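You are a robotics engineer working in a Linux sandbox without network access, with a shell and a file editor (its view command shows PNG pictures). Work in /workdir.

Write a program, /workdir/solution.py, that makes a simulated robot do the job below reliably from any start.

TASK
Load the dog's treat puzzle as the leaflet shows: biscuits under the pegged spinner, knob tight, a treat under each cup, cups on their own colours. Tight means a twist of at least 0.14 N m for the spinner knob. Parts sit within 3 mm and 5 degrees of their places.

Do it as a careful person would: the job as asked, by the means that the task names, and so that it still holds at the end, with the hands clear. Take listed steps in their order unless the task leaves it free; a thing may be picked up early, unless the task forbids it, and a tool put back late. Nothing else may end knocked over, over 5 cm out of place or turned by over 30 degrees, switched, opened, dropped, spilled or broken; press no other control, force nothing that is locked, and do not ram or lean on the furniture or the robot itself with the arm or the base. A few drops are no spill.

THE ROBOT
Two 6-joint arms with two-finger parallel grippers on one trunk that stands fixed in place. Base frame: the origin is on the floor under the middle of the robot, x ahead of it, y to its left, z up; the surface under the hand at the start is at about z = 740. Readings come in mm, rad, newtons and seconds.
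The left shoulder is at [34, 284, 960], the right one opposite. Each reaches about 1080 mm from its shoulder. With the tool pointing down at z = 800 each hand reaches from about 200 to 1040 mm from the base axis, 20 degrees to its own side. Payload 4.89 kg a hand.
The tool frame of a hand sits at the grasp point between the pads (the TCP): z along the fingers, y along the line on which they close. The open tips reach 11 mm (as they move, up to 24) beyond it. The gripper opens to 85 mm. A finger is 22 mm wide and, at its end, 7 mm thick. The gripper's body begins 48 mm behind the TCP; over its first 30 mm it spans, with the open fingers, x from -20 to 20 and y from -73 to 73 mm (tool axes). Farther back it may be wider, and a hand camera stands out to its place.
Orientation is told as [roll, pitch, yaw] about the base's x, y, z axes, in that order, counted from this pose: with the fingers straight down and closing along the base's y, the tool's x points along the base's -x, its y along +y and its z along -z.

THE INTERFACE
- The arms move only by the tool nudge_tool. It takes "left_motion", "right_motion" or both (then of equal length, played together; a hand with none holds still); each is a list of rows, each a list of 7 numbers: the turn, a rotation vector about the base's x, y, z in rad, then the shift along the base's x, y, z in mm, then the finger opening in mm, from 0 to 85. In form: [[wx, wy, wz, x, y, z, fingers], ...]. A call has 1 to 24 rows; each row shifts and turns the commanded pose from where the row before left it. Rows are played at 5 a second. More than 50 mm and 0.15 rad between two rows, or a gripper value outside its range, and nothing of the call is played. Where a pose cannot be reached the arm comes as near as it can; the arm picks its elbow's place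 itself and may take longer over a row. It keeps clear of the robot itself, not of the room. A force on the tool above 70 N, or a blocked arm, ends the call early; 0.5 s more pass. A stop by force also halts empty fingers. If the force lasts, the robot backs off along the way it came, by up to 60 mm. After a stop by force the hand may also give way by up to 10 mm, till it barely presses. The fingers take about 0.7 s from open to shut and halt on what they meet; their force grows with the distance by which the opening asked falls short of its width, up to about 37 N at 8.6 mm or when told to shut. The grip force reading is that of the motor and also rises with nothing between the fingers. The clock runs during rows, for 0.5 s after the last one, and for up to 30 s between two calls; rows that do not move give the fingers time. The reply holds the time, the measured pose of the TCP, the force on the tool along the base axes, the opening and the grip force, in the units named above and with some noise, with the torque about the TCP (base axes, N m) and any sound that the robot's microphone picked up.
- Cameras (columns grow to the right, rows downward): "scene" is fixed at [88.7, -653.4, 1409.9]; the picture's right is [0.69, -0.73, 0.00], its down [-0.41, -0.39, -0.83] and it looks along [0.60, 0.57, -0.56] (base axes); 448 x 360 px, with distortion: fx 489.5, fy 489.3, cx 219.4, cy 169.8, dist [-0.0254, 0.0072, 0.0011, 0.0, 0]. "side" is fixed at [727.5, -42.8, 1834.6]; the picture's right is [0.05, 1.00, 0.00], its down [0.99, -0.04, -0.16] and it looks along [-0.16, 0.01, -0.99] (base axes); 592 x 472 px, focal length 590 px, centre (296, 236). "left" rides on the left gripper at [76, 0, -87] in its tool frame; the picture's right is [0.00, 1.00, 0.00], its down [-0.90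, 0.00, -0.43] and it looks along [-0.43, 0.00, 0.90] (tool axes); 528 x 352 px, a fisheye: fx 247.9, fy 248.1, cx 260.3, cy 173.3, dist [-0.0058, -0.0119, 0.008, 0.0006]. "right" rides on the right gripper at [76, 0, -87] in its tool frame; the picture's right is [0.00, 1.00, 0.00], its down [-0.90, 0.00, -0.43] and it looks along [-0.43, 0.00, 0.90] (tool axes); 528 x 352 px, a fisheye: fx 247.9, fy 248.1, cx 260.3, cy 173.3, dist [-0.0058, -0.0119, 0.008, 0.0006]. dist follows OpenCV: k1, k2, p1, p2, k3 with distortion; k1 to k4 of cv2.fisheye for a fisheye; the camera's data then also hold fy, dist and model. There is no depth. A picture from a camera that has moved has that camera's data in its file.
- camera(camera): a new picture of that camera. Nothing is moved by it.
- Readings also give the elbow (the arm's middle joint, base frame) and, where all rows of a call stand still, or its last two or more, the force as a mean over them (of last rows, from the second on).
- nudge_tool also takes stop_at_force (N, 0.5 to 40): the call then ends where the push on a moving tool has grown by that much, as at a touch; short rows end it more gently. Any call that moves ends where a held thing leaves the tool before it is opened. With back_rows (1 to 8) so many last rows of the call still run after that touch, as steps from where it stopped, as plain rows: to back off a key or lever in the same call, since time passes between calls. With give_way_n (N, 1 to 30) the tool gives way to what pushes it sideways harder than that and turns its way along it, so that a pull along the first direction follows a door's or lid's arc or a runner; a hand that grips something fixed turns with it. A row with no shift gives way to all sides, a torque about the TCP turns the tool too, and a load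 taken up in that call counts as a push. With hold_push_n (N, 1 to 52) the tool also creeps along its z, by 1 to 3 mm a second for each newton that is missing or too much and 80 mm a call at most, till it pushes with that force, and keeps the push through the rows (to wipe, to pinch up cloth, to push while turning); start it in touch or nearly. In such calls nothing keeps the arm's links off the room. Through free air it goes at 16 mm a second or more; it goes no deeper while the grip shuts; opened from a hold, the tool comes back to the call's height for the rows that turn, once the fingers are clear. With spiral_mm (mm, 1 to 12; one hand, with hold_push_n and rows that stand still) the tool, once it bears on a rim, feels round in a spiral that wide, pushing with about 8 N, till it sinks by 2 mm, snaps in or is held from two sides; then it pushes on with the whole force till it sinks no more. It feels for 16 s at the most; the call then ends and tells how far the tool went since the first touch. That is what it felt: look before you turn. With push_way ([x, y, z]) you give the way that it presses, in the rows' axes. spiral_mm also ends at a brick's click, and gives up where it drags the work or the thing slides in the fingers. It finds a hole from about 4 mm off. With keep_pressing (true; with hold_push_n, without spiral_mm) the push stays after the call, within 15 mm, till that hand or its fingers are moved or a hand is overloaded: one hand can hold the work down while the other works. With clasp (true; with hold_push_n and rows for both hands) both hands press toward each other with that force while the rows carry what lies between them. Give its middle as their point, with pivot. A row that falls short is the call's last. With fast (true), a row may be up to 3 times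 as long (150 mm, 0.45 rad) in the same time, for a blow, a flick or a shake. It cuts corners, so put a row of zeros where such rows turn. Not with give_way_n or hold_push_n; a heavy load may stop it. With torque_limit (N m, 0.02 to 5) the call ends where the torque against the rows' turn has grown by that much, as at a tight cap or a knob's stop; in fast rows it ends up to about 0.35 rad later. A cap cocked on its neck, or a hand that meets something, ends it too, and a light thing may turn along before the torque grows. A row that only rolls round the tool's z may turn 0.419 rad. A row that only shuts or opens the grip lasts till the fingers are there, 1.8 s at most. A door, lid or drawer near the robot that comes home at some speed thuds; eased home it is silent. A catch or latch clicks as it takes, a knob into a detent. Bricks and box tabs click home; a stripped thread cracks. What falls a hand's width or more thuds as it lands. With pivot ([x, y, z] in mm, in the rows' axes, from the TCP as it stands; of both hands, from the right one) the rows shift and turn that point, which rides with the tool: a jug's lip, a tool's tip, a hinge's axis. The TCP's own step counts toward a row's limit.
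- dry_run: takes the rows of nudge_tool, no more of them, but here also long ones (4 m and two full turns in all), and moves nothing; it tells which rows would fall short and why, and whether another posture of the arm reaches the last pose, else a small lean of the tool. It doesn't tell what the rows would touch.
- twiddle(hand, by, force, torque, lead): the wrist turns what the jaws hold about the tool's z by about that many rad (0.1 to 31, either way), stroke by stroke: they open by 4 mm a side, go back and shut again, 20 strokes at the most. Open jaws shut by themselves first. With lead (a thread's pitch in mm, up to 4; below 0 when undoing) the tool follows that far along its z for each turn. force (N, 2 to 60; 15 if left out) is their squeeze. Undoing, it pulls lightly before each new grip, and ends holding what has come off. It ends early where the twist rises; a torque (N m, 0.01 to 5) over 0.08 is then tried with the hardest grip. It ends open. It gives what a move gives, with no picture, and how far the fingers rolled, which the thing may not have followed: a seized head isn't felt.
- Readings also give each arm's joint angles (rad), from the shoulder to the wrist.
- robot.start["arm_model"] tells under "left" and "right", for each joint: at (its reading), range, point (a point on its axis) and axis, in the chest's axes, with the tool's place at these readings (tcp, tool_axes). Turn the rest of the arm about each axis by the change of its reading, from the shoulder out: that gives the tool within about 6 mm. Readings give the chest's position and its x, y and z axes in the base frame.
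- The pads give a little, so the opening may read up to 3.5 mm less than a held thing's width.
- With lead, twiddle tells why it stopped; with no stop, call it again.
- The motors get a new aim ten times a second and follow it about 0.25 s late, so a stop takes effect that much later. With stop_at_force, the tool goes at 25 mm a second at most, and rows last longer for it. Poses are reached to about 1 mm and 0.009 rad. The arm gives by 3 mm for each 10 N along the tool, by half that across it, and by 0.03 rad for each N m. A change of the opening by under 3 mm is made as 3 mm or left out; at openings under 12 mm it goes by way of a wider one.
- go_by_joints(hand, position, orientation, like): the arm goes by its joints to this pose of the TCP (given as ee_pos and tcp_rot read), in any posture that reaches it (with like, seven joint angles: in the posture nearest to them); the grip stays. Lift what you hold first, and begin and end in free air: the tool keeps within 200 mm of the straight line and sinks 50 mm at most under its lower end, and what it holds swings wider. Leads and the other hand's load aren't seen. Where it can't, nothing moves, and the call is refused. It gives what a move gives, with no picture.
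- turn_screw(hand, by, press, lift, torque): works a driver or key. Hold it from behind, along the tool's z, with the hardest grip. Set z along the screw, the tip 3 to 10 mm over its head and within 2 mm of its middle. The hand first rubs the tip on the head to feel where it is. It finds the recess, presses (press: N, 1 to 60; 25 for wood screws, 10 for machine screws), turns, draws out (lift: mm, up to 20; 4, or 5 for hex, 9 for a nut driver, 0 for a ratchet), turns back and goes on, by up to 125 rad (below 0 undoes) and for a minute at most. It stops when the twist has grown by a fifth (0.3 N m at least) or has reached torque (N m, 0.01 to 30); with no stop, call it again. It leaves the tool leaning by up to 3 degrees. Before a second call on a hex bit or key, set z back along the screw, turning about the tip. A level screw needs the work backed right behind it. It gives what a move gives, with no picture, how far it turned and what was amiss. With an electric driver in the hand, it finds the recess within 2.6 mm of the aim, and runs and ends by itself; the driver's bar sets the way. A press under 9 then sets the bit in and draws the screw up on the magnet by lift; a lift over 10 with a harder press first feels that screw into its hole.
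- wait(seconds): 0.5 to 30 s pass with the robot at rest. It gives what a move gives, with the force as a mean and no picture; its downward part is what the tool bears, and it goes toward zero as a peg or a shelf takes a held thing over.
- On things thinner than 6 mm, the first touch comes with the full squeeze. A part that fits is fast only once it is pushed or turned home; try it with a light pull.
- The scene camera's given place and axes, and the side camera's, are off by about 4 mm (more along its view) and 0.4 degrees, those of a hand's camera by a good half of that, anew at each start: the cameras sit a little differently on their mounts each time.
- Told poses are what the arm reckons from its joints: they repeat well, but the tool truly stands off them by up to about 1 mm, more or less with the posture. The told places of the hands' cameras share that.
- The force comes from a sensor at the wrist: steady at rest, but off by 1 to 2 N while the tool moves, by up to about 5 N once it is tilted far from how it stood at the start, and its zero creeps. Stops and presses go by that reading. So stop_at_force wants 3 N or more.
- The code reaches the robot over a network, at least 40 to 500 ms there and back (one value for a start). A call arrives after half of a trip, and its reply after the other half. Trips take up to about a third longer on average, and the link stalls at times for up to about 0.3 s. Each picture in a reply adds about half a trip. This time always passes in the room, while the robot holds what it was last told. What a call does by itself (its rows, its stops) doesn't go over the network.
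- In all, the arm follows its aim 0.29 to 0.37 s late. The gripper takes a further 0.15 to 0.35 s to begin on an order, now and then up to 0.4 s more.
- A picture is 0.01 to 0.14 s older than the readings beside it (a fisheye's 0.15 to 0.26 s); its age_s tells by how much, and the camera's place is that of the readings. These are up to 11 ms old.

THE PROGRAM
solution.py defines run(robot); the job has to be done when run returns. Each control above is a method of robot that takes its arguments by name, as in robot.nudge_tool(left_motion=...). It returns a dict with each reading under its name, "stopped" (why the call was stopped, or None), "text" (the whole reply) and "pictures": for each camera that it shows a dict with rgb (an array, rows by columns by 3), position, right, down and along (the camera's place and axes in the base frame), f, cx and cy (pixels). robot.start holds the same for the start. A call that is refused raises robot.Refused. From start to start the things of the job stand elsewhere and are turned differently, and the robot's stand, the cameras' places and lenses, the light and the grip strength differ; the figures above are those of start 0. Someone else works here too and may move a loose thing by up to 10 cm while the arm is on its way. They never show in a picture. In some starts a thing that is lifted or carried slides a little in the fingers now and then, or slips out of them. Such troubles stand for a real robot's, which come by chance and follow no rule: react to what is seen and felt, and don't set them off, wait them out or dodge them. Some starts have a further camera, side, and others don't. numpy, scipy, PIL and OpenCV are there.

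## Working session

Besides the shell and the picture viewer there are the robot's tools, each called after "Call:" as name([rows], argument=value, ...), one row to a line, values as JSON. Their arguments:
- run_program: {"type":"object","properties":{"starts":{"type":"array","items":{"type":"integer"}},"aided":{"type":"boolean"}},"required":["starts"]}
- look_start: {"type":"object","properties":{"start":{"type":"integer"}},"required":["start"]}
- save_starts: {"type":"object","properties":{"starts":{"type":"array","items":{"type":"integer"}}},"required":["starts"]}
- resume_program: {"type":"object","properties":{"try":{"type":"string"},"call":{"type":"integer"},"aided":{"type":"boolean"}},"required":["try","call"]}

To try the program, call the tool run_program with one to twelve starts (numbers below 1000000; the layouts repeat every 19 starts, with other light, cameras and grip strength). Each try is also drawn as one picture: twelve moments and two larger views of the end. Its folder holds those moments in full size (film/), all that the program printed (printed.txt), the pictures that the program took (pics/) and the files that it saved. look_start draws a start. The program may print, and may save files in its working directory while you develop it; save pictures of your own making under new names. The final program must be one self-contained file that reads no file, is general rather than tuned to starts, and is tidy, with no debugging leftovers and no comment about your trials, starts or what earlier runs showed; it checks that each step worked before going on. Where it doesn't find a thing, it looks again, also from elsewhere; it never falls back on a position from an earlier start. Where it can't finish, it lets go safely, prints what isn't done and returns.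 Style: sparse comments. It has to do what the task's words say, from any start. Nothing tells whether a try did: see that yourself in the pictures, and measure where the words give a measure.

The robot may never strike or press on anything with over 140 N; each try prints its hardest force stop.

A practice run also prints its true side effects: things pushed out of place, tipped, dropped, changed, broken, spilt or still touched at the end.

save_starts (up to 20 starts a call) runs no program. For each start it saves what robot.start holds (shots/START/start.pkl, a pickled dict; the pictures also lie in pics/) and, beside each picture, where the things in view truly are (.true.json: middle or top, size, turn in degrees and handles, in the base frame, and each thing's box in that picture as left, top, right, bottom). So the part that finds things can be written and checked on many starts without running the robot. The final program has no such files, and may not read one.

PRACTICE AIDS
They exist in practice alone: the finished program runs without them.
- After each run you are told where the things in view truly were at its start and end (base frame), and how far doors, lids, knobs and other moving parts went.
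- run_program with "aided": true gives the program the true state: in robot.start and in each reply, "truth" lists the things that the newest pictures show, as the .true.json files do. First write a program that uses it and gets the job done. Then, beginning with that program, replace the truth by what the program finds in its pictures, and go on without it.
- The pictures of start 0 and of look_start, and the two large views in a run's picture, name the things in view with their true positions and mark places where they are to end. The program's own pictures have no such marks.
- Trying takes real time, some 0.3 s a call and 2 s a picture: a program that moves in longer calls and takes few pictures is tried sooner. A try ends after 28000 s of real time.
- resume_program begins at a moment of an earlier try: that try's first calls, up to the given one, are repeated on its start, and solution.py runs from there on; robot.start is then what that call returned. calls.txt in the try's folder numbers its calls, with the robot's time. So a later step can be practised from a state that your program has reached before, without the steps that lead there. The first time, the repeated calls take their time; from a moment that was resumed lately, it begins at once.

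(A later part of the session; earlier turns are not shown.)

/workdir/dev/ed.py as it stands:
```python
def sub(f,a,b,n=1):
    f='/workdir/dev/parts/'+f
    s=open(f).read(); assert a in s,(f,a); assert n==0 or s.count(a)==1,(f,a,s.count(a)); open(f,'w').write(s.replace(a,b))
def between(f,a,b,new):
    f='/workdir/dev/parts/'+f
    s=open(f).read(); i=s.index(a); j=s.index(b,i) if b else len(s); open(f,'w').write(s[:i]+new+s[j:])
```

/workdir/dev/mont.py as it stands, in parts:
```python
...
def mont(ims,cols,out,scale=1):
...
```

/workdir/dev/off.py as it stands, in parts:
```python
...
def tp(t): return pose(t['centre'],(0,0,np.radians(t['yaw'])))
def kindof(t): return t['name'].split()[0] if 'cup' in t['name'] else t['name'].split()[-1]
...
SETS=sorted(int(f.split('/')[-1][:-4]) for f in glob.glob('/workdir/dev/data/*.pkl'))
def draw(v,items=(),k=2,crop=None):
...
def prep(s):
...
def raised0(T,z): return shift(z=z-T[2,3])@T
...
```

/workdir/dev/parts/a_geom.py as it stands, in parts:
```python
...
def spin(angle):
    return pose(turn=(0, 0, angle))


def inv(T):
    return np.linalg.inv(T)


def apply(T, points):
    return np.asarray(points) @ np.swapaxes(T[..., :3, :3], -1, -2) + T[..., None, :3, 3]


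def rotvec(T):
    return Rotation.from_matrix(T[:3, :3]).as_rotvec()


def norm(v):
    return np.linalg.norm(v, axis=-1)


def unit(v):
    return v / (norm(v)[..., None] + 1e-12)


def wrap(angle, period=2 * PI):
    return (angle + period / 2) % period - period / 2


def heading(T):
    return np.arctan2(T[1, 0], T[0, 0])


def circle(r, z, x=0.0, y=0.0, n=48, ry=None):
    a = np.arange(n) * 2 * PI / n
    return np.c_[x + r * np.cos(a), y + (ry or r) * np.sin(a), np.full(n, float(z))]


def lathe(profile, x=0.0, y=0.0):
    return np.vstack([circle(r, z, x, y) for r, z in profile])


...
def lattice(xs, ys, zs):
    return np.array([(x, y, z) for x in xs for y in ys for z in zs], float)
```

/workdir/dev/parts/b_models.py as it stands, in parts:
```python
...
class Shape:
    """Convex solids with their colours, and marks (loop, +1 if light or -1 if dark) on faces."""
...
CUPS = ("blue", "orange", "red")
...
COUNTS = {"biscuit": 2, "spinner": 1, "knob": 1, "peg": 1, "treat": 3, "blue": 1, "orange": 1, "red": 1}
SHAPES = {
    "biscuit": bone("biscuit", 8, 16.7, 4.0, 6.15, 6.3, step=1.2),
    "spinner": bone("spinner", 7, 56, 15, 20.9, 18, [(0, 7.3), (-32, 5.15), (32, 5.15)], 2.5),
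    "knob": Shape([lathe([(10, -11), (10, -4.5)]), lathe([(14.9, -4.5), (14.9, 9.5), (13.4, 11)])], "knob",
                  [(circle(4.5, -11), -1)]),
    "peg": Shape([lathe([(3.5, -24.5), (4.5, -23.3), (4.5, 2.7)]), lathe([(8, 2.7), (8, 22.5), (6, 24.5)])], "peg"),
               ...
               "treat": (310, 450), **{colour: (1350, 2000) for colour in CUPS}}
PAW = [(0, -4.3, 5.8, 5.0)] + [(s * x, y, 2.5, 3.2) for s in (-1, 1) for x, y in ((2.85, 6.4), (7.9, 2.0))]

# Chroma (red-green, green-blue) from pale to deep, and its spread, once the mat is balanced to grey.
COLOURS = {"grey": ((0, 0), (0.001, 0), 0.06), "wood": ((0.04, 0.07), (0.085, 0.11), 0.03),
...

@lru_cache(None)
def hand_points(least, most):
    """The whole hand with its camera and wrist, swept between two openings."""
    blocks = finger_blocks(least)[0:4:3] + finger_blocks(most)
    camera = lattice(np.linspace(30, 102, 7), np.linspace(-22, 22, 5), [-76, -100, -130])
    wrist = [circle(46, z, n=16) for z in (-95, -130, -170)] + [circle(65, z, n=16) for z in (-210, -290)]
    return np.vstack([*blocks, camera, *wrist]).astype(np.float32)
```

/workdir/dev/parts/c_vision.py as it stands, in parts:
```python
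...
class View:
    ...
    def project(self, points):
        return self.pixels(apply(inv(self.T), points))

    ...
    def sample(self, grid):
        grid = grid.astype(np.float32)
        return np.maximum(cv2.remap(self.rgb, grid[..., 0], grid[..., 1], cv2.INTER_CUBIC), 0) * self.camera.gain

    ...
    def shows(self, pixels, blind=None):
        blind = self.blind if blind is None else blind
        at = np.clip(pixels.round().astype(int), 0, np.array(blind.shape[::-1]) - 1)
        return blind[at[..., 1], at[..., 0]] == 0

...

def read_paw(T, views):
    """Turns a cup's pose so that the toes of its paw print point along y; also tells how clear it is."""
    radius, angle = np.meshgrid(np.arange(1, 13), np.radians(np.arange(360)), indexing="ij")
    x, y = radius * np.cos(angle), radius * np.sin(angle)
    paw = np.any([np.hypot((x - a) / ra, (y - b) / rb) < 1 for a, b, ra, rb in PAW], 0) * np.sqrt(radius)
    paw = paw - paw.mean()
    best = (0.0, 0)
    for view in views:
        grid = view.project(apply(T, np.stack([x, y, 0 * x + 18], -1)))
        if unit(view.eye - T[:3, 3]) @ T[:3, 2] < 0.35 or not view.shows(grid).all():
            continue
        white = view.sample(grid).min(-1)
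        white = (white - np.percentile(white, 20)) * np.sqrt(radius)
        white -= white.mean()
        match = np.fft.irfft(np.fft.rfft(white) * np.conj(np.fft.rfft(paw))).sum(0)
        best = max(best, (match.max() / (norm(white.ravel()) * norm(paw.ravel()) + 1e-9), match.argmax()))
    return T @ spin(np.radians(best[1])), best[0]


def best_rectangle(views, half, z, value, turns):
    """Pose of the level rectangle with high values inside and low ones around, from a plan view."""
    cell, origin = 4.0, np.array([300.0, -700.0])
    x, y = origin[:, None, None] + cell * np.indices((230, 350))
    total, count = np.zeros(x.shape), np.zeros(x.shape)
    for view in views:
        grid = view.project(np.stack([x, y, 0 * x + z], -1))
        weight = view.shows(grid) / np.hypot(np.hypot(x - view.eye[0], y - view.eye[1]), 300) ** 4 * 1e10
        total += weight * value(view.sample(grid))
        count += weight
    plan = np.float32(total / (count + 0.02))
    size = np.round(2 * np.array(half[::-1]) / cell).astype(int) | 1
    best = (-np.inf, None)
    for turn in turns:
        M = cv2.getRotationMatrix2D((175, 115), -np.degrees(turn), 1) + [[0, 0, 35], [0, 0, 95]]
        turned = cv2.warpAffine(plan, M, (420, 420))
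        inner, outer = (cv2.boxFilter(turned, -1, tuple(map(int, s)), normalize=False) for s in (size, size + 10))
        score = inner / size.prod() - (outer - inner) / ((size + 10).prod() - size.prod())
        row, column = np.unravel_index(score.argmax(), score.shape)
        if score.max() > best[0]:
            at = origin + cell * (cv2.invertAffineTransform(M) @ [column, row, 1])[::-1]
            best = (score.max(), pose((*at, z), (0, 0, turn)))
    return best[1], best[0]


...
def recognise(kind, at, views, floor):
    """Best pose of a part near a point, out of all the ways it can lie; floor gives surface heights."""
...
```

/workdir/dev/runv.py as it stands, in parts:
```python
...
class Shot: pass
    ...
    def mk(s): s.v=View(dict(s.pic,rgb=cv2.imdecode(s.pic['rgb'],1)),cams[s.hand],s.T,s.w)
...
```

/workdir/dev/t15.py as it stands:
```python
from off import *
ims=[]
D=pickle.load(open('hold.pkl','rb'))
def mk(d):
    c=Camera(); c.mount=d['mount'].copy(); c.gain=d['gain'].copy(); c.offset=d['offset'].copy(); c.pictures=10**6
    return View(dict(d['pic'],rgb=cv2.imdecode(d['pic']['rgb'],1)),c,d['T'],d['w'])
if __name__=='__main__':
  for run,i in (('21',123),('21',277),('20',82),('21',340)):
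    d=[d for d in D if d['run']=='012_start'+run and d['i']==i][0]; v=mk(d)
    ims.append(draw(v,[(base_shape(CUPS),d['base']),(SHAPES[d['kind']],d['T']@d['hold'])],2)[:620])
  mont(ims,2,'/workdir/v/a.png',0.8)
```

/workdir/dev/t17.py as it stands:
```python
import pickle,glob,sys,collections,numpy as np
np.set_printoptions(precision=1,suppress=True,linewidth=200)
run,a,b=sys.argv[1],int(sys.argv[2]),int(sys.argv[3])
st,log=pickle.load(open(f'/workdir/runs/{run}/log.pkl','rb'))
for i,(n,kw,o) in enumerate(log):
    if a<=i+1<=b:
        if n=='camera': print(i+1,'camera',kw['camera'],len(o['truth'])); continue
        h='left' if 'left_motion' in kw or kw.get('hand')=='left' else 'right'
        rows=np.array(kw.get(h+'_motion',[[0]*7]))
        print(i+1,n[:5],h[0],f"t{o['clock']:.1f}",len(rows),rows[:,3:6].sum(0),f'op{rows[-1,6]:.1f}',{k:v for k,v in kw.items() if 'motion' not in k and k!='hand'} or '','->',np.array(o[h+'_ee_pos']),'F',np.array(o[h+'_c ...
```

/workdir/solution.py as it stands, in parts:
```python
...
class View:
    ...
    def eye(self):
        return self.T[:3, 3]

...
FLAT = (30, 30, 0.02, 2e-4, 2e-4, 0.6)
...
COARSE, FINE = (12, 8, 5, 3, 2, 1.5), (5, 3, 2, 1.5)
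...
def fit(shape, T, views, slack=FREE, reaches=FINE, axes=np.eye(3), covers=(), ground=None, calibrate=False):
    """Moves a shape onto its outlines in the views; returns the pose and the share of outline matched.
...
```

```bash
cd /workdir/dev; python - <<'E'
from ed import *
between('c_vision.py','def read_paw','def best_rectangle','''@lru_cache(None)
def paw_print(degrees):
    x, y, _ = apply(spin(-np.radians(degrees)), PAW_GRID[5:-5, 5:-5]).T
    inside = np.max([(1 - np.hypot((x - a) / ra, (y - b) / rb)) * ra for a, b, ra, rb in PAW], 0)
    return np.float32(np.clip(inside.T + 0.5, 0, 1))


def read_paw(T, views):
    """Turns a cup's pose so that the toes of its paw print point along y; also tells how clear it is."""
    tops = []
    for view in views:
        grid = view.project(apply(T, PAW_GRID))
        if unit(view.eye - T[:3, 3]) @ T[:3, 2] > 0.35 and view.shows(grid[10:-10, 10:-10]).all():
            tops.append(view.sample(grid).min(-1))
    if not tops:
        return T, 0.0

    def match(degrees):
        scores = [cv2.matchTemplate(top, paw_print(degrees % 360), cv2.TM_CCOEFF_NORMED).max() for top in tops]
        return np.mean(sorted(scores)[-2:])

    rough = max(range(0, 360, 8), key=match)
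    degrees = max(range(rough - 6, rough + 7), key=match)
    return T @ spin(np.radians(degrees)), match(degrees)


''')
sub('b_models.py','''((2.85, 6.4), (7.9, 2.0))]
''','''((2.85, 6.4), (7.9, 2.0))]
PAW_GRID = lattice(*[np.linspace(-14, 14, 71)] * 2, [18]).reshape(71, 71, 3)
''')
E
cat > t23.py <<'E'
from t15 import *
import runv
for d in D:
    if d['kind'] in CUPS:
        v=mk(d); T=d['T']@d['hold']; t0=time.time(); T2,q=read_paw(T,[v])
        print(d['run'][-2:],d['i'],d['kind'],f"q{q:.2f} planned err {wrap(np.degrees(heading(T))-d['truth']['yaw'],360):.1f} read err {wrap(np.degrees(heading(T2))-d['truth']['yaw'],360):.1f} {time.time()-t0:.2f}s")
for s in SETS[:6]:
    log,cams,tr=prep(s); sv=[e['v'] for e in log if e['tag']=='survey']; o=[]
    P=[e for e in log if e['tag'][0]=='part']
    for a,b in zip(P[::2],P[1::2]):
        t=min((t for t in tr if kindof(t) in COUNTS),key=lambda t:norm(np.array(t['centre'])-a['tag'][2]))
        if kindof(t) in CUPS:
            for V in ([a['v'],b['v']],sorted(sv,key=lambda v:norm(v.eye-t['centre']))[:3]):
                T,sc=recognise(kindof(t),np.array(t['centre']),V,lambda p:0*p[:,2]+748); q=read_paw(T,V)[1]
                o.append(f"{kindof(t)[0]} t{t['tilt']} {sc:.2f} q{q:.2f} e{wrap(np.degrees(heading(T))-t['yaw'],360):.0f}")
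    print(s,' | '.join(o))
E
python t23.py
```

```text
19 243 blue q0.98 planned err -8.0 read err 1.0 0.08s
19 267 orange q0.97 planned err 3.2 read err 0.2 0.03s
19 291 red q0.98 planned err -0.9 read err 0.1 0.03s
21 277 blue q0.97 planned err 1.5 read err 0.5 0.03s
21 283 blue q0.97 planned err 1.4 read err 0.4 0.03s
21 287 blue q0.97 planned err 1.5 read err 0.5 0.03s
21 314 orange q0.98 planned err 0.2 read err 0.2 0.03s
21 340 red q0.97 planned err 5.8 read err -0.2 0.03s
21 345 red q0.97 planned err 5.3 read err -0.7 0.03s
21 349 red q0.97 planned err 5.0 read err -1.0 0.03s
21 355 red q0.98 planned err 4.9 read err -0.1 0.03s
21 379 red q0.98 planned err 1.1 read err 0.1 0.03s
28 287 blue q0.95 planned err 0.4 read err -0.6 0.03s
28 311 orange q0.99 planned err 2.2 read err -0.8 0.03s
28 317 orange q0.99 planned err 2.6 read err 0.6 0.03s
28 341 red q0.99 planned err 4.5 read err 0.5 0.03s
3 r t0 0.83 q0.97 e-1 | r t0 0.85 q0.90 e1 | o t0 0.83 q0.96 e-1 | o t0 0.86 q0.88 e-0 | b t0 0.84 q0.96 e-0 | b t0 0.93 q0.85 e-0
4 r t13 0.66 q0.98 e-1 | r t13 0.74 q0.91 e0 | o t12 0.65 q0.98 e-1 | o t12 0.74 q0.92 e0 | b t0 0.21 q0.54 e-0 | b t0 0.86 q0.94 e0
5 r t0 0.84 q0.97 e1 | r t0 0.91 q0.91 e1 | o t0 0.80 q0.97 e0 | o t0 0.88 q0.89 e0 | b t0 0.82 q0.98 e1 | b t0 0.91 q0.92 e0
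8 r t0 0.67 q0.98 e0 | r t0 0.92 q0.89 e-0 | o t0 0.80 q0.97 e-1 | o t0 0.78 q0.88 e-1 | b t13 0.76 q0.98 e-0 | b t13 0.78 q0.88 e0
9 b t22 0.74 q0.97 e-0 | b t22 0.74 q0.87 e-0 | r t0 0.91 q0.98 e0 | r t0 0.92 q0.94 e-0 | o t0 0.92 q0.97 e-0 | o t0 0.87 q0.87 e1
16 r t0 0.80 q0.99 e0 | r t0 0.83 q0.95 e1 | o t0 0.74 q0.98 e0 | o t0 0.84 q0.92 e0 | b t0 0.82 q0.98 e-0 | b t0 0.90 q0.91 e-1
```

```bash
cd /workdir/dev; cat > t24.py <<'E'
from t15 import *
ims=[]; seen={}
for d in D:
    k=d['kind']
    if k=='biscuit' and (d['w']<44.5 or d['i'] not in (51,82,108,93,119,105)): continue
    v=mk(d); tool=d['T']; S=tool@d['hold']; sh=SHAPES[k]
    T,q=fit(sh,S,[v],(3,0.5,0.02,0.01,0.005,0.01),(8,5,3,2,1.5),tool[:3,:3])
    W,qw=fit(sh,S,[v],(3,0.5,3,0.01,0.1,0.03),COARSE,tool[:3,:3])
    print(d['run'][-2:],d['i'],k,f'{q:.2f}',(inv(tool)@T)[:3,3]-d['hold'][:3,3],f'| {qw:.2f}',(inv(tool)@W)[:3,3]-d['hold'][:3,3],np.degrees(rotvec(inv(tool)@W@inv(d['hold']))))
    kk='cup' if k in CUPS else k
    if seen.get(kk,0)<2 and (kk,d['run']) not in seen and k!='spinner':
        seen[kk]=seen.get(kk,0)+1; seen[kk,d['run']]=1; ims.append(draw(v,[(sh,T)],4,170))
mont(ims,5,'/workdir/v/a.png')
E
python t24.py | sed 's/  */ /g'
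```

```text
19 98 spinner 0.81 [-1.06 -0.7 -0.01] | 0.92 [-0.99 -0.77 -0.8 ] [-0.21 0.29 0.08]
19 120 knob 0.60 [-0.82 -0.76 -0. ] | 0.71 [ 0.35 -0.89 -1.18] [-0. -2.18 -0.05]
19 147 peg 0.46 [-0.05 0.6 -0. ] | 0.46 [ 0.36 0.61 -0.66] [-0.19 0.18 0.02]
19 173 treat 0.94 [ 0.01 -0.18 0. ] | 0.94 [-0.02 -0.12 0.11] [ 0. -1.67 -0.03]
19 195 treat 0.89 [-0.19 -0. 0. ] | 0.90 [-0.61 0.03 0.65] [-0. -2.39 0.04]
19 219 treat 0.92 [ 0.1 -0.02 -0. ] | 0.93 [ 0.19 -0.07 -0.14] [-0. -1.57 0.02]
19 243 blue 0.88 [-1.05 -0.06 0. ] | 0.95 [-1.5 -0.07 0.97] [ 0.08 -0.6 -0.05]
19 267 orange 0.88 [ 0.99 -0.38 -0. ] | 0.89 [ 1.19 -0.45 -0.39] [-0.08 0.79 0.02]
19 291 red 0.77 [-0.62 -0.36 -0. ] | 0.78 [ 0.12 -0.34 -0.95] [ 0.36 -0.47 0. ]
20 82 biscuit 0.71 [-0.27 -0.04 0. ] | 0.90 [-0.6 -0.1 0.99] [ 0.01 -4.94 0.19]
20 108 biscuit 0.73 [-0.64 0.25 0. ] | 0.93 [-1.05 0.15 1.1 ] [ 0.05 -4.56 -0.2 ]
21 123 spinner 0.77 [ 0.15 -0.22 -0.01] | 0.92 [ 0.33 -0.21 -1.13] [-0.02 0.33 -0.13]
21 150 knob 0.63 [-0.01 0.16 -0. ] | 0.68 [ 1. 0.01 -1.16] [-0.01 -0.35 0.02]
21 176 peg 0.71 [0.67 0.03 0. ] | 0.70 [ 0.66 0.04 -0.12] [ 0.03 -0.37 0.08]
21 202 treat 0.89 [0.36 0.04 0. ] | 0.89 [ 0.09 -0.03 0.59] [ 0. -2.4 0.01]
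21 226 treat 0.84 [ 0.28 -0.1 0. ] | 0.85 [ 0.49 -0.13 -0.19] [-0.01 -2.07 -0.01]
21 252 treat 0.92 [0.05 0.03 0. ] | 0.92 [ 0.17 0.05 -0.12] [-0. -2.11 0.02]
21 277 blue 0.78 [-0.13 0.05 -0. ] | 0.81 [ 0.42 0.13 -0.86] [ 0.18 -0.12 -0.02]
21 283 blue 0.67 [ 0.35 -0.23 -0. ] | 0.68 [ 0.5 -0.23 -0.3 ] [ 0.15 0.49 -0.06]
21 287 blue 0.71 [ 0.33 0.15 -0. ] | 0.71 [ 0.73 0.17 -0.4 ] [ 0.13 -0.28 -0.13]
21 314 orange 0.78 [-0.79 -0.04 -0. ] | 0.82 [-0.25 0.03 -0.8 ] [ 0.2 -0.06 0.14]
21 340 red 0.81 [0.46 0.04 0. ] | 0.84 [ 0.66 0.05 -0. ] [ 0.1 -1.61 0.29]
21 345 red 0.64 [-0.41 0.15 -0. ] | 0.61 [ 0.21 0.2 -0.75] [ 0.08 -0.12 0.04]
21 349 red 0.65 [ 0.05 -0.02 -0. ] | 0.63 [ 0.9 0.07 -0.8 ] [ 0.03 -0.5 0.01]
21 355 red 0.95 [0.47 0.11 0. ] | 0.96 [-0. 0.1 0.55] [0.06 1.08 0.03]
21 379 red 0.81 [0.46 0.01 0. ] | 0.82 [0.05 0. 0.52] [0.07 1.14 0.09]
24 93 biscuit 0.77 [ 0.05 -0.39 0. ] | 0.94 [-0.45 -0.38 1.23] [ 0.07 -5.21 0.25]
24 119 biscuit 0.75 [-0.78 -0.11 0. ] | 0.94 [-0.95 -0.14 0.7 ] [ 0.11 -5.78 -0.81]
28 119 spinner 0.49 [ 0.21 0.1 -0. ] | 0.92 [ 0.33 0.2 -2.57] [-0.04 -0.02 0.33]
28 143 spinner 0.83 [-0.21 0.1 -0.01] | 0.91 [-0.11 0.11 -0.77] [-0.06 0.37 -0.07]
28 166 knob 0.58 [-0.94 0.35 -0. ] | 0.59 [-0.26 0.2 -0.89] [ 0.02 0.76 -0.02]
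28 190 peg 0.33 [-0.79 -0.57 -0. ] | 0.33 [-0.54 -0.55 -0.48] [0.22 0.2 0.02]
28 215 treat 0.87 [ 0.59 -0.37 0. ] | 0.89 [ 0.32 -0.38 0.59] [ 0.01 -2.08 0.03]
28 239 treat 0.76 [0.21 0.35 0. ] | 0.83 [-0.52 0.27 1.37] [-0.01 -2.68 0.08]
28 263 treat 0.81 [ 0.4 -0.19 0. ] | 0.85 [-0.25 -0.11 1.11] [ 0.01 -2.38 0.02]
28 287 blue 0.81 [-0.05 -0.28 -0. ] | 0.80 [ 0.41 -0.31 -0.55] [ 0.1 -0.33 0.19]
28 311 orange 0.75 [ 0.08 0.09 -0. ] | 0.76 [ 0.33 0.1 -0.34] [-0.08 0.08 0.07]
28 317 orange 0.75 [ 0.69 -0.27 0. ] | 0.74 [ 0.47 -0.27 0.27] [-0. 0.04 0.04]
28 341 red 0.92 [ 0.73 -0.14 -0. ] | 0.93 [ 0.97 -0.15 -0.27] [ 0.27 -0.87 0.13]
29 51 biscuit 0.75 [-1.64 0.26 0. ] | 0.94 [-1.73 0.22 0.54] [ 0.03 -6.12 0.12]
29 105 biscuit 0.81 [-0.9 0.49 0. ] | 0.92 [-1.37 0.37 0.82] [-0.01 -3.81 0.23]
```

View /workdir/v/a.png

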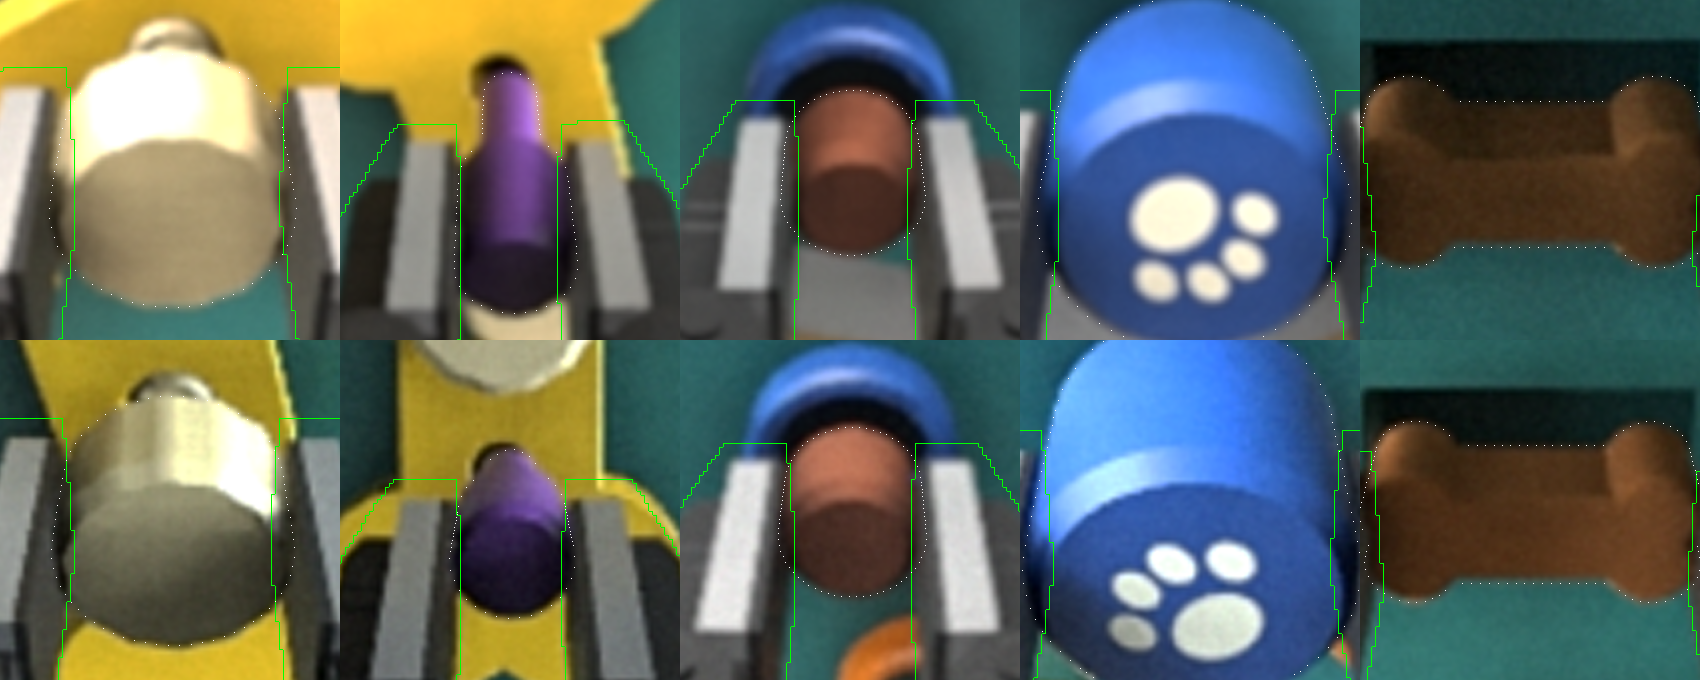

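```bash
cd /workdir/dev; cat > t25.py <<'E'
from t15 import *
import sys
from scipy.optimize import minimize
def bone2(colour, half, x, y, r, waist, bevel, holes=(), step=1.5,low=None):
    low=bevel if low is None else low
    lobes = [lathe([(r-low,-half),(r, low-half), (r, half - bevel), (r - bevel, half)], a * x, b * y) for a in (-1, 1) for b in (-1, 1)]
    marks = [(circle(radius, s * half, at), -1) for at, radius in holes for s in (-1, 1)]
    bar=np.vstack([lattice([-x, x], [-waist+low, waist-low], [-half]),lattice([-x, x], [-waist, waist], [low-half,half-bevel]),lattice([-x, x], [-waist+bevel, waist-bevel], [half])])
    return Shape(lobes + [bar], colour, marks, step)
MK={'biscuit':(lambda p:bone2('biscuit',8,p[0],p[1],p[2],p[3],p[4],step=1.2,low=p[5]),[16.7,4,6.15,6.3,.8,.6]),
 'knob':(lambda p:Shape([lathe([(p[0], -11), (p[0], p[1])]), lathe([(p[2]-p[3],p[1]),(p[2], p[1]+p[3]), (p[2], 11-p[4]), (p[2]-p[4], 11)])], "knob",[(circle(4.5, -11), -1)]),[10,-4.5,14.9,1,1.5]),
 'treat':(lambda p:Shape([lathe([(p[0]-p[1], -8.5), (p[0], p[1]-8.5), (p[0], 8.5-p[2]), (p[0]-p[2], 8.5)])], "treat", step=1.0),[10,1.9,1.9])}
kind=sys.argv[1]; mkS,p0=MK[kind]
cases=[]
for d in D:
    if d['kind']==kind and kind!='treat' and not (kind=='biscuit' and (d['w']<44.5 or d['i'] not in (51,82,108,93,119,105))): cases.append(([mk(d)],d['T']@d['hold'],(2,.5,.3,.003,.003,.01),d['T'][:3,:3]))
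for s in SETS:
    log,cams,tr=prep(s); P=[e for e in log if e['tag'][0]=='part']
    for a,b in zip(P[::2],P[1::2]):
        t=min((t for t in tr if kindof(t) in COUNTS),key=lambda t:norm(np.array(t['centre'])-a['tag'][2]))
        if kindof(t)==kind and t['tilt']==0 and t['centre'][2]>752:
            T,q=fit(SHAPES[kind],raised0(tp(t),748-SHAPES[kind].points[:,2].min()),[a['v'],b['v']],FLAT,COARSE)
            if q>.5: cases.append(([a['v'],b['v']],T,(2,2,.3,2e-4,2e-4,.1),np.eye(3)))
print(len(cases))
def sc(sh): return np.array([fit(sh,T,V,sl,(3,2,1.5),ax)[1] for V,T,sl,ax in cases])
print('old',sc(SHAPES[kind]))
p=np.array(p0,float); best=sc(mkS(p)).mean()
for step in (.4,.2,.1):
    for it in range(3):
        ch=0
        for i in range(len(p)):
            for s in (step,-step):
                q=p.copy(); q[i]+=s
                if abs(p0[i])<2 and q[i]<0.01: continue
                b=sc(mkS(q)).mean()
                if b>best+3e-4: p,best,ch=q,b,1; break
        if not ch: break
print(kind,p,best,sc(mkS(p)))
E
(python t25.py biscuit > /tmp/b.txt &  python t25.py knob; python t25.py treat; wait; cat /tmp/b.txt)
```

```text
11
old [0.59 0.64 0.58 0.89 0.81 0.8  0.92 0.93 0.76 0.87 0.89]
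knob [11.1 -5.5 14.9  1.   1.1] 0.8274802396812148 [0.76 0.78 0.69 0.88 0.81 0.81 0.91 0.94 0.78 0.86 0.89]
20
old [0.91 0.82 0.79 0.86 0.93 0.86 0.96 0.87 0.88 0.84 0.87 0.92 0.93 0.93 0.91 0.87 0.85 0.91 0.9  0.88]
treat [10.   2.5  1.8] 0.8901933071049652 [0.92 0.84 0.79 0.86 0.93 0.89 0.97 0.88 0.88 0.83 0.87 0.92 0.93 0.93 0.93 0.87 0.86 0.91 0.91 0.89]
18
old [0.73 0.76 0.79 0.77 0.78 0.82 0.76 0.75 0.82 0.77 0.8  0.8  0.87 0.73 0.72 0.79 0.76 0.7 ]
biscuit [16.3   4.    6.15  6.3   0.6   1.2 ] 0.8796379769011315 [0.92 0.93 0.96 0.95 0.95 0.93 0.86 0.87 0.88 0.82 0.9  0.88 0.9  0.81 0.8  0.81 0.84 0.82]
```

```bash
cd /workdir/dev; python t17.py 012_start24 62 73 | cut -c1-190; python t17.py 012_start28 116 124 | cut -c1-190; cat t12.py
```

```text
62 camera left 14
63 nudge l t105.2 5 [ -26.1 -149.     0.4] op85.0  -> [681.2  98.8 845. ] F [-0.3 -0.3 -0.2] w 85.0 g 0.0  14
64 camera left 14
65 nudge l t108.4 8 [-72.6  80.  -19.4] op58.7  -> [608.9 179.2 825.9] F [-0.4 -0.8  0.4] w 59.3 g 0.0  14
66 camera left 14
67 nudge l t109.7 2 [-0.1  0.1 -8.2] op58.7  -> [608.9 179.1 817.3] F [-0.4 -0.6  0.1] w 59.3 g 0.1  14
68 nudge l t113.8 17 [  3.8   6.  -41. ] op58.7 {'stop_at_force': 5} -> [611.9 185.5 776.8] F [-0.4 -0.7  0.2] w 59.3 g 0.1  14
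69 nudge l t115.0 2 [ 0.8 -0.4 -0.5] op58.7  -> [612.9 185.1 775.7] F [ 0.  -0.8  0.2] w 59.3 g 0.2  14
70 nudge l t116.1 2 [-0.2 -0.   0.6] op58.7  -> [612.9 185.1 775.8] F [ 0.4 -0.8  0. ] w 59.3 g 0.0  14
71 nudge l t117.9 3 [0. 0. 0.] op38.7  -> [612.3 184.5 780.7] F [-5.1 -1.3  8.7] w 39.8 g 3.3  14
72 nudge l t120.1 3 [0. 0. 0.] op47.8  -> [612.1 184.6 780.1] F [-0.3 -0.2 -0.2] w 48.4 g 0.1  14
73 nudge l t121.6 4 [-3.2 -4.7 34.5] op47.8  -> [608.8 180.5 811.1] F [-0.1 -0.1  0. ] w 48.4 g 0.0  14
116 nudge l t193.9 2 [-0.4 -0.4 -8.6] op29.0  -> [795.7  66.1 799.2] F [-3.5  2.  19.2] w 35.9 g 44.1  14
117 nudge l t197.9 16 [ 40.5 248.7 -10.7] op29.0  -> [835.2 315.1 778.2] F [ 0.3  0.9 -0.8] w 35.9 g 44.0  14
118 nudge l t199.0 2 [ 1.  -0.3 10.3] op29.0  -> [836.6 315.1 788.2] F [-0.1 -0.1 -1.2] w 35.9 g 43.7  14
119 camera left 14
120 nudge l t200.2 2 [-1.  -0.5 -3.4] op29.0  -> [835.7 314.2 784.8] F [-0.2  0.8 -0.8] w 35.9 g 44.4  14
121 nudge l t203.3 14 [ -0.1   0.4 -20. ] op29.0 {'stop_at_force': 3.5} -> [835.8 314.4 771.5] F [-0.2  0.2  0.5] w 35.9 g 44.4 stopped in row 13 (left hand): the force on the tool changed b
122 nudge l t204.8 3 [0. 0. 0.] op43.9  -> [835.8 314.4 771.5] F [-0.1  0.5  0.2] w 44.3 g 0.1  14
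123 nudge l t206.3 4 [ 0.  0. 35.] op43.9  -> [835.7 314.2 806.8] F [-0.4  0.5 -0.3] w 44.3 g 0.0  14
124 nudge l t208.0 3 [0. 0. 0.] op52.3  -> [835.7 314.2 806.7] F [-0.2  0.5 -0.3] w 52.4 g 0.3  14
from off import *
import sys
class J: pass
def fake(s):
    j=J(); j.robot=J(); j.robot.start=j.reading=pickle.load(open(f'/workdir/shots/{s}/start.pkl','rb')); arms=[Arm(j,h) for h in HANDS]
    tr=truth(s); sc=Scene(); b=[t for t in tr if 'base' in t['name']][0]; sc.base=raised(tp(b),776)
    m=[t for t in tr if 'mat' in t['name']]; sc.mat=raised(tp(m[0]),748) if m else sc.base@shift(0,-10,-28)
    sc.holder=Thing('holder',sc.mat@shift(*HOLDER))
    sc.slots = ([Slot("biscuit", shift(x, 0, -10) @ spin(PI / 2)) for x in WELLS]+ [Slot("spinner", shift(POST, 0, 7)), Slot("knob", shift(POST, 0, 26)), Slot("peg", shift(PEG_HOLE, 0, 11.3))]+ [Slot("treat", shift(*at, 8.5)) for at in COLLARS]+ [Slot(c, shift(*at, 18)) for c, at in zip(CUPS, COLLARS)])
    for t in tr:
        k=kindof(t)
        if k in COUNTS:
            T=tp(t)
            if t['tilt']:
                x,y,_=apply(inv(sc.mat),[T[:3,3]])[0]/(*MAT_HALF,1); o=unit(sc.mat[:3,0]*x if abs(x)>abs(y) else sc.mat[:3,1]*y)
                R=pose(turn=np.cross(UP,o)*np.radians(t['tilt'])); T=shift(*T[:3,3])@R@spin(np.radians(t['yaw']) if t['tilt']<80 else np.pi/2)
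            T[2,3]+=(sc.floor(apply(T,SHAPES[k].points))-apply(T,SHAPES[k].points)[:,2]).max() if not t['tilt'] else 0
            sc.things.append(Thing(k,T))
    return arms,sc
def desc(m,th,P):
    a=th.T@m.grip; b=m.goal@m.grip
    r=P.rise(b[None],hand_points(m.width,m.width+8))[0,0]
    return f"{th.kind[:4]}{'' if m.slot else '>>'} {m.arm.name[0]} {m.cost:.1f}"+(f" l{np.degrees(np.arccos(-a[2,2])):.0f}/{np.degrees(np.arccos(-b[2,2])):.0f}" if min(-a[2,2],-b[2,2])<.999 else '')+(f' r{r:.1f}' if r>0 else '')+(' END' if m.width==20.3 else '')
if __name__=='__main__':
  for s in map(int,sys.argv[1:]):
    arms,sc=fake(s); o=[]; t0=time.time()
    for slot in sc.slots:
        seat=sc.base@slot.local
        th=min((t for t in sc.things if t.kind==slot.kind),key=lambda t:norm(t.at-seat[:3,3]))
        for i in range(3):
            P=Planner(arms,sc,th)
            try: P.viewpoints(th.at,arms); m=P.plan(slot)
            except Trouble as e: o.append(f'!!{e}'); break
            o.append(desc(m,th,P)); th.T=m.goal
            if m.slot: break
        sc.things.remove(th); th.T=seat; slot.thing=th
    print(s,'; '.join(o),f'{time.time()-t0:.0f}s',flush=True)
```

```bash
cd /workdir/dev; wc -l parts/*; cat build.sh; cat debug.py; cat p.sh; cat ed.py
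```

```text
   94 parts/a_geom.py
   99 parts/b_models.py
  303 parts/c_vision.py
  131 parts/d_arm.py
  203 parts/e_world.py
  151 parts/f_plan.py
  368 parts/g_job.py
 1349 total
#!/bin/bash
cd /workdir/dev
if [ "$1" = final ]; then python strip.py; else cat parts/*.py debug.py > ../solution.py; fi
python -m pyflakes ../solution.py 2>/dev/null; python -c "import ast;ast.parse(open('/workdir/solution.py').read())"; wc -l ../solution.py


# ================= development overlay (not part of the final program)
import time as _time, pickle as _pickle, traceback as _traceback
np.set_printoptions(suppress=True, precision=2, linewidth=200)
_run = run
class _Spy:
    def __init__(s, robot):
        s.r, s.start, s.Refused, s.log, s.last, s.npic = robot, robot.start, robot.Refused, [], {}, 0
    def __getattr__(s, name):
        def f(**kw):
            t0 = _time.time(); o = getattr(s.r, name)(**kw)
            rec = {k: v for k, v in o.items() if k not in ('pictures',)}
            rec['pictures'] = {c: dict(p, rgb=cv2.imencode('.png', p['rgb'])[1]) for c, p in o.get('pictures', {}).items()}
            rec['real'] = (t0, _time.time(), _time.process_time())
            s.log.append((name, kw, rec))
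            if name == 'camera':
                s.npic += 1
                ch = []
                for t in o.get('truth', []):
                    if 'centre' not in t or 'leaflet' in t['name']: continue
                    key = (t['name'], tuple(t['centre']), t['yaw'], t['tilt'])
                    if key not in s.last:
                        s.last[key] = 1; ch.append(f"{t['name'].split()[0] if 'cup' in t['name'] else t['name'].split()[-1]} {[int(c) for c in t['centre']]} y{t['yaw']:.0f} t{t['tilt']}")
                print(f'  [pic {s.npic} call {len(s.log)} {kw["camera"]}]', '; '.join(ch))
            return o
        return f
def run(robot):
    spy = _Spy(robot)
    try: _run(spy)
    except Exception: _traceback.print_exc(file=__import__('sys').stdout)
    st = {k: v for k, v in robot.start.items() if k != 'pictures'}
    _pickle.dump((st, spy.log), open('log.pkl', 'wb'))
    print('\n' * 3000, 'calls', len(spy.log), 'pics', spy.npic)
#!/bin/bash
# p.sh run [from] [n]: notes without empty picture lines
f=/workdir/runs/$1/notes.txt; [ -f $f ] || f=/workdir/runs/$1/printed.txt
grep -v '^$' $f | grep -v "^  \[pic [0-9]* call [0-9]* [a-z]*\] $" | grep -v "seen .* \(-0\.[0-9]*\|0\.[0-3][0-9]*\)$" | tail -n +${2:-1} | head -n ${3:-60} | cut -c1-${4:-170}
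def sub(f,a,b,n=1):
    f='/workdir/dev/parts/'+f
    s=open(f).read(); assert a in s,(f,a); assert n==0 or s.count(a)==1,(f,a,s.count(a)); open(f,'w').write(s.replace(a,b))
def between(f,a,b,new):
    f='/workdir/dev/parts/'+f
    s=open(f).read(); i=s.index(a); j=s.index(b,i) if b else len(s); open(f,'w').write(s[:i]+new+s[j:])
```

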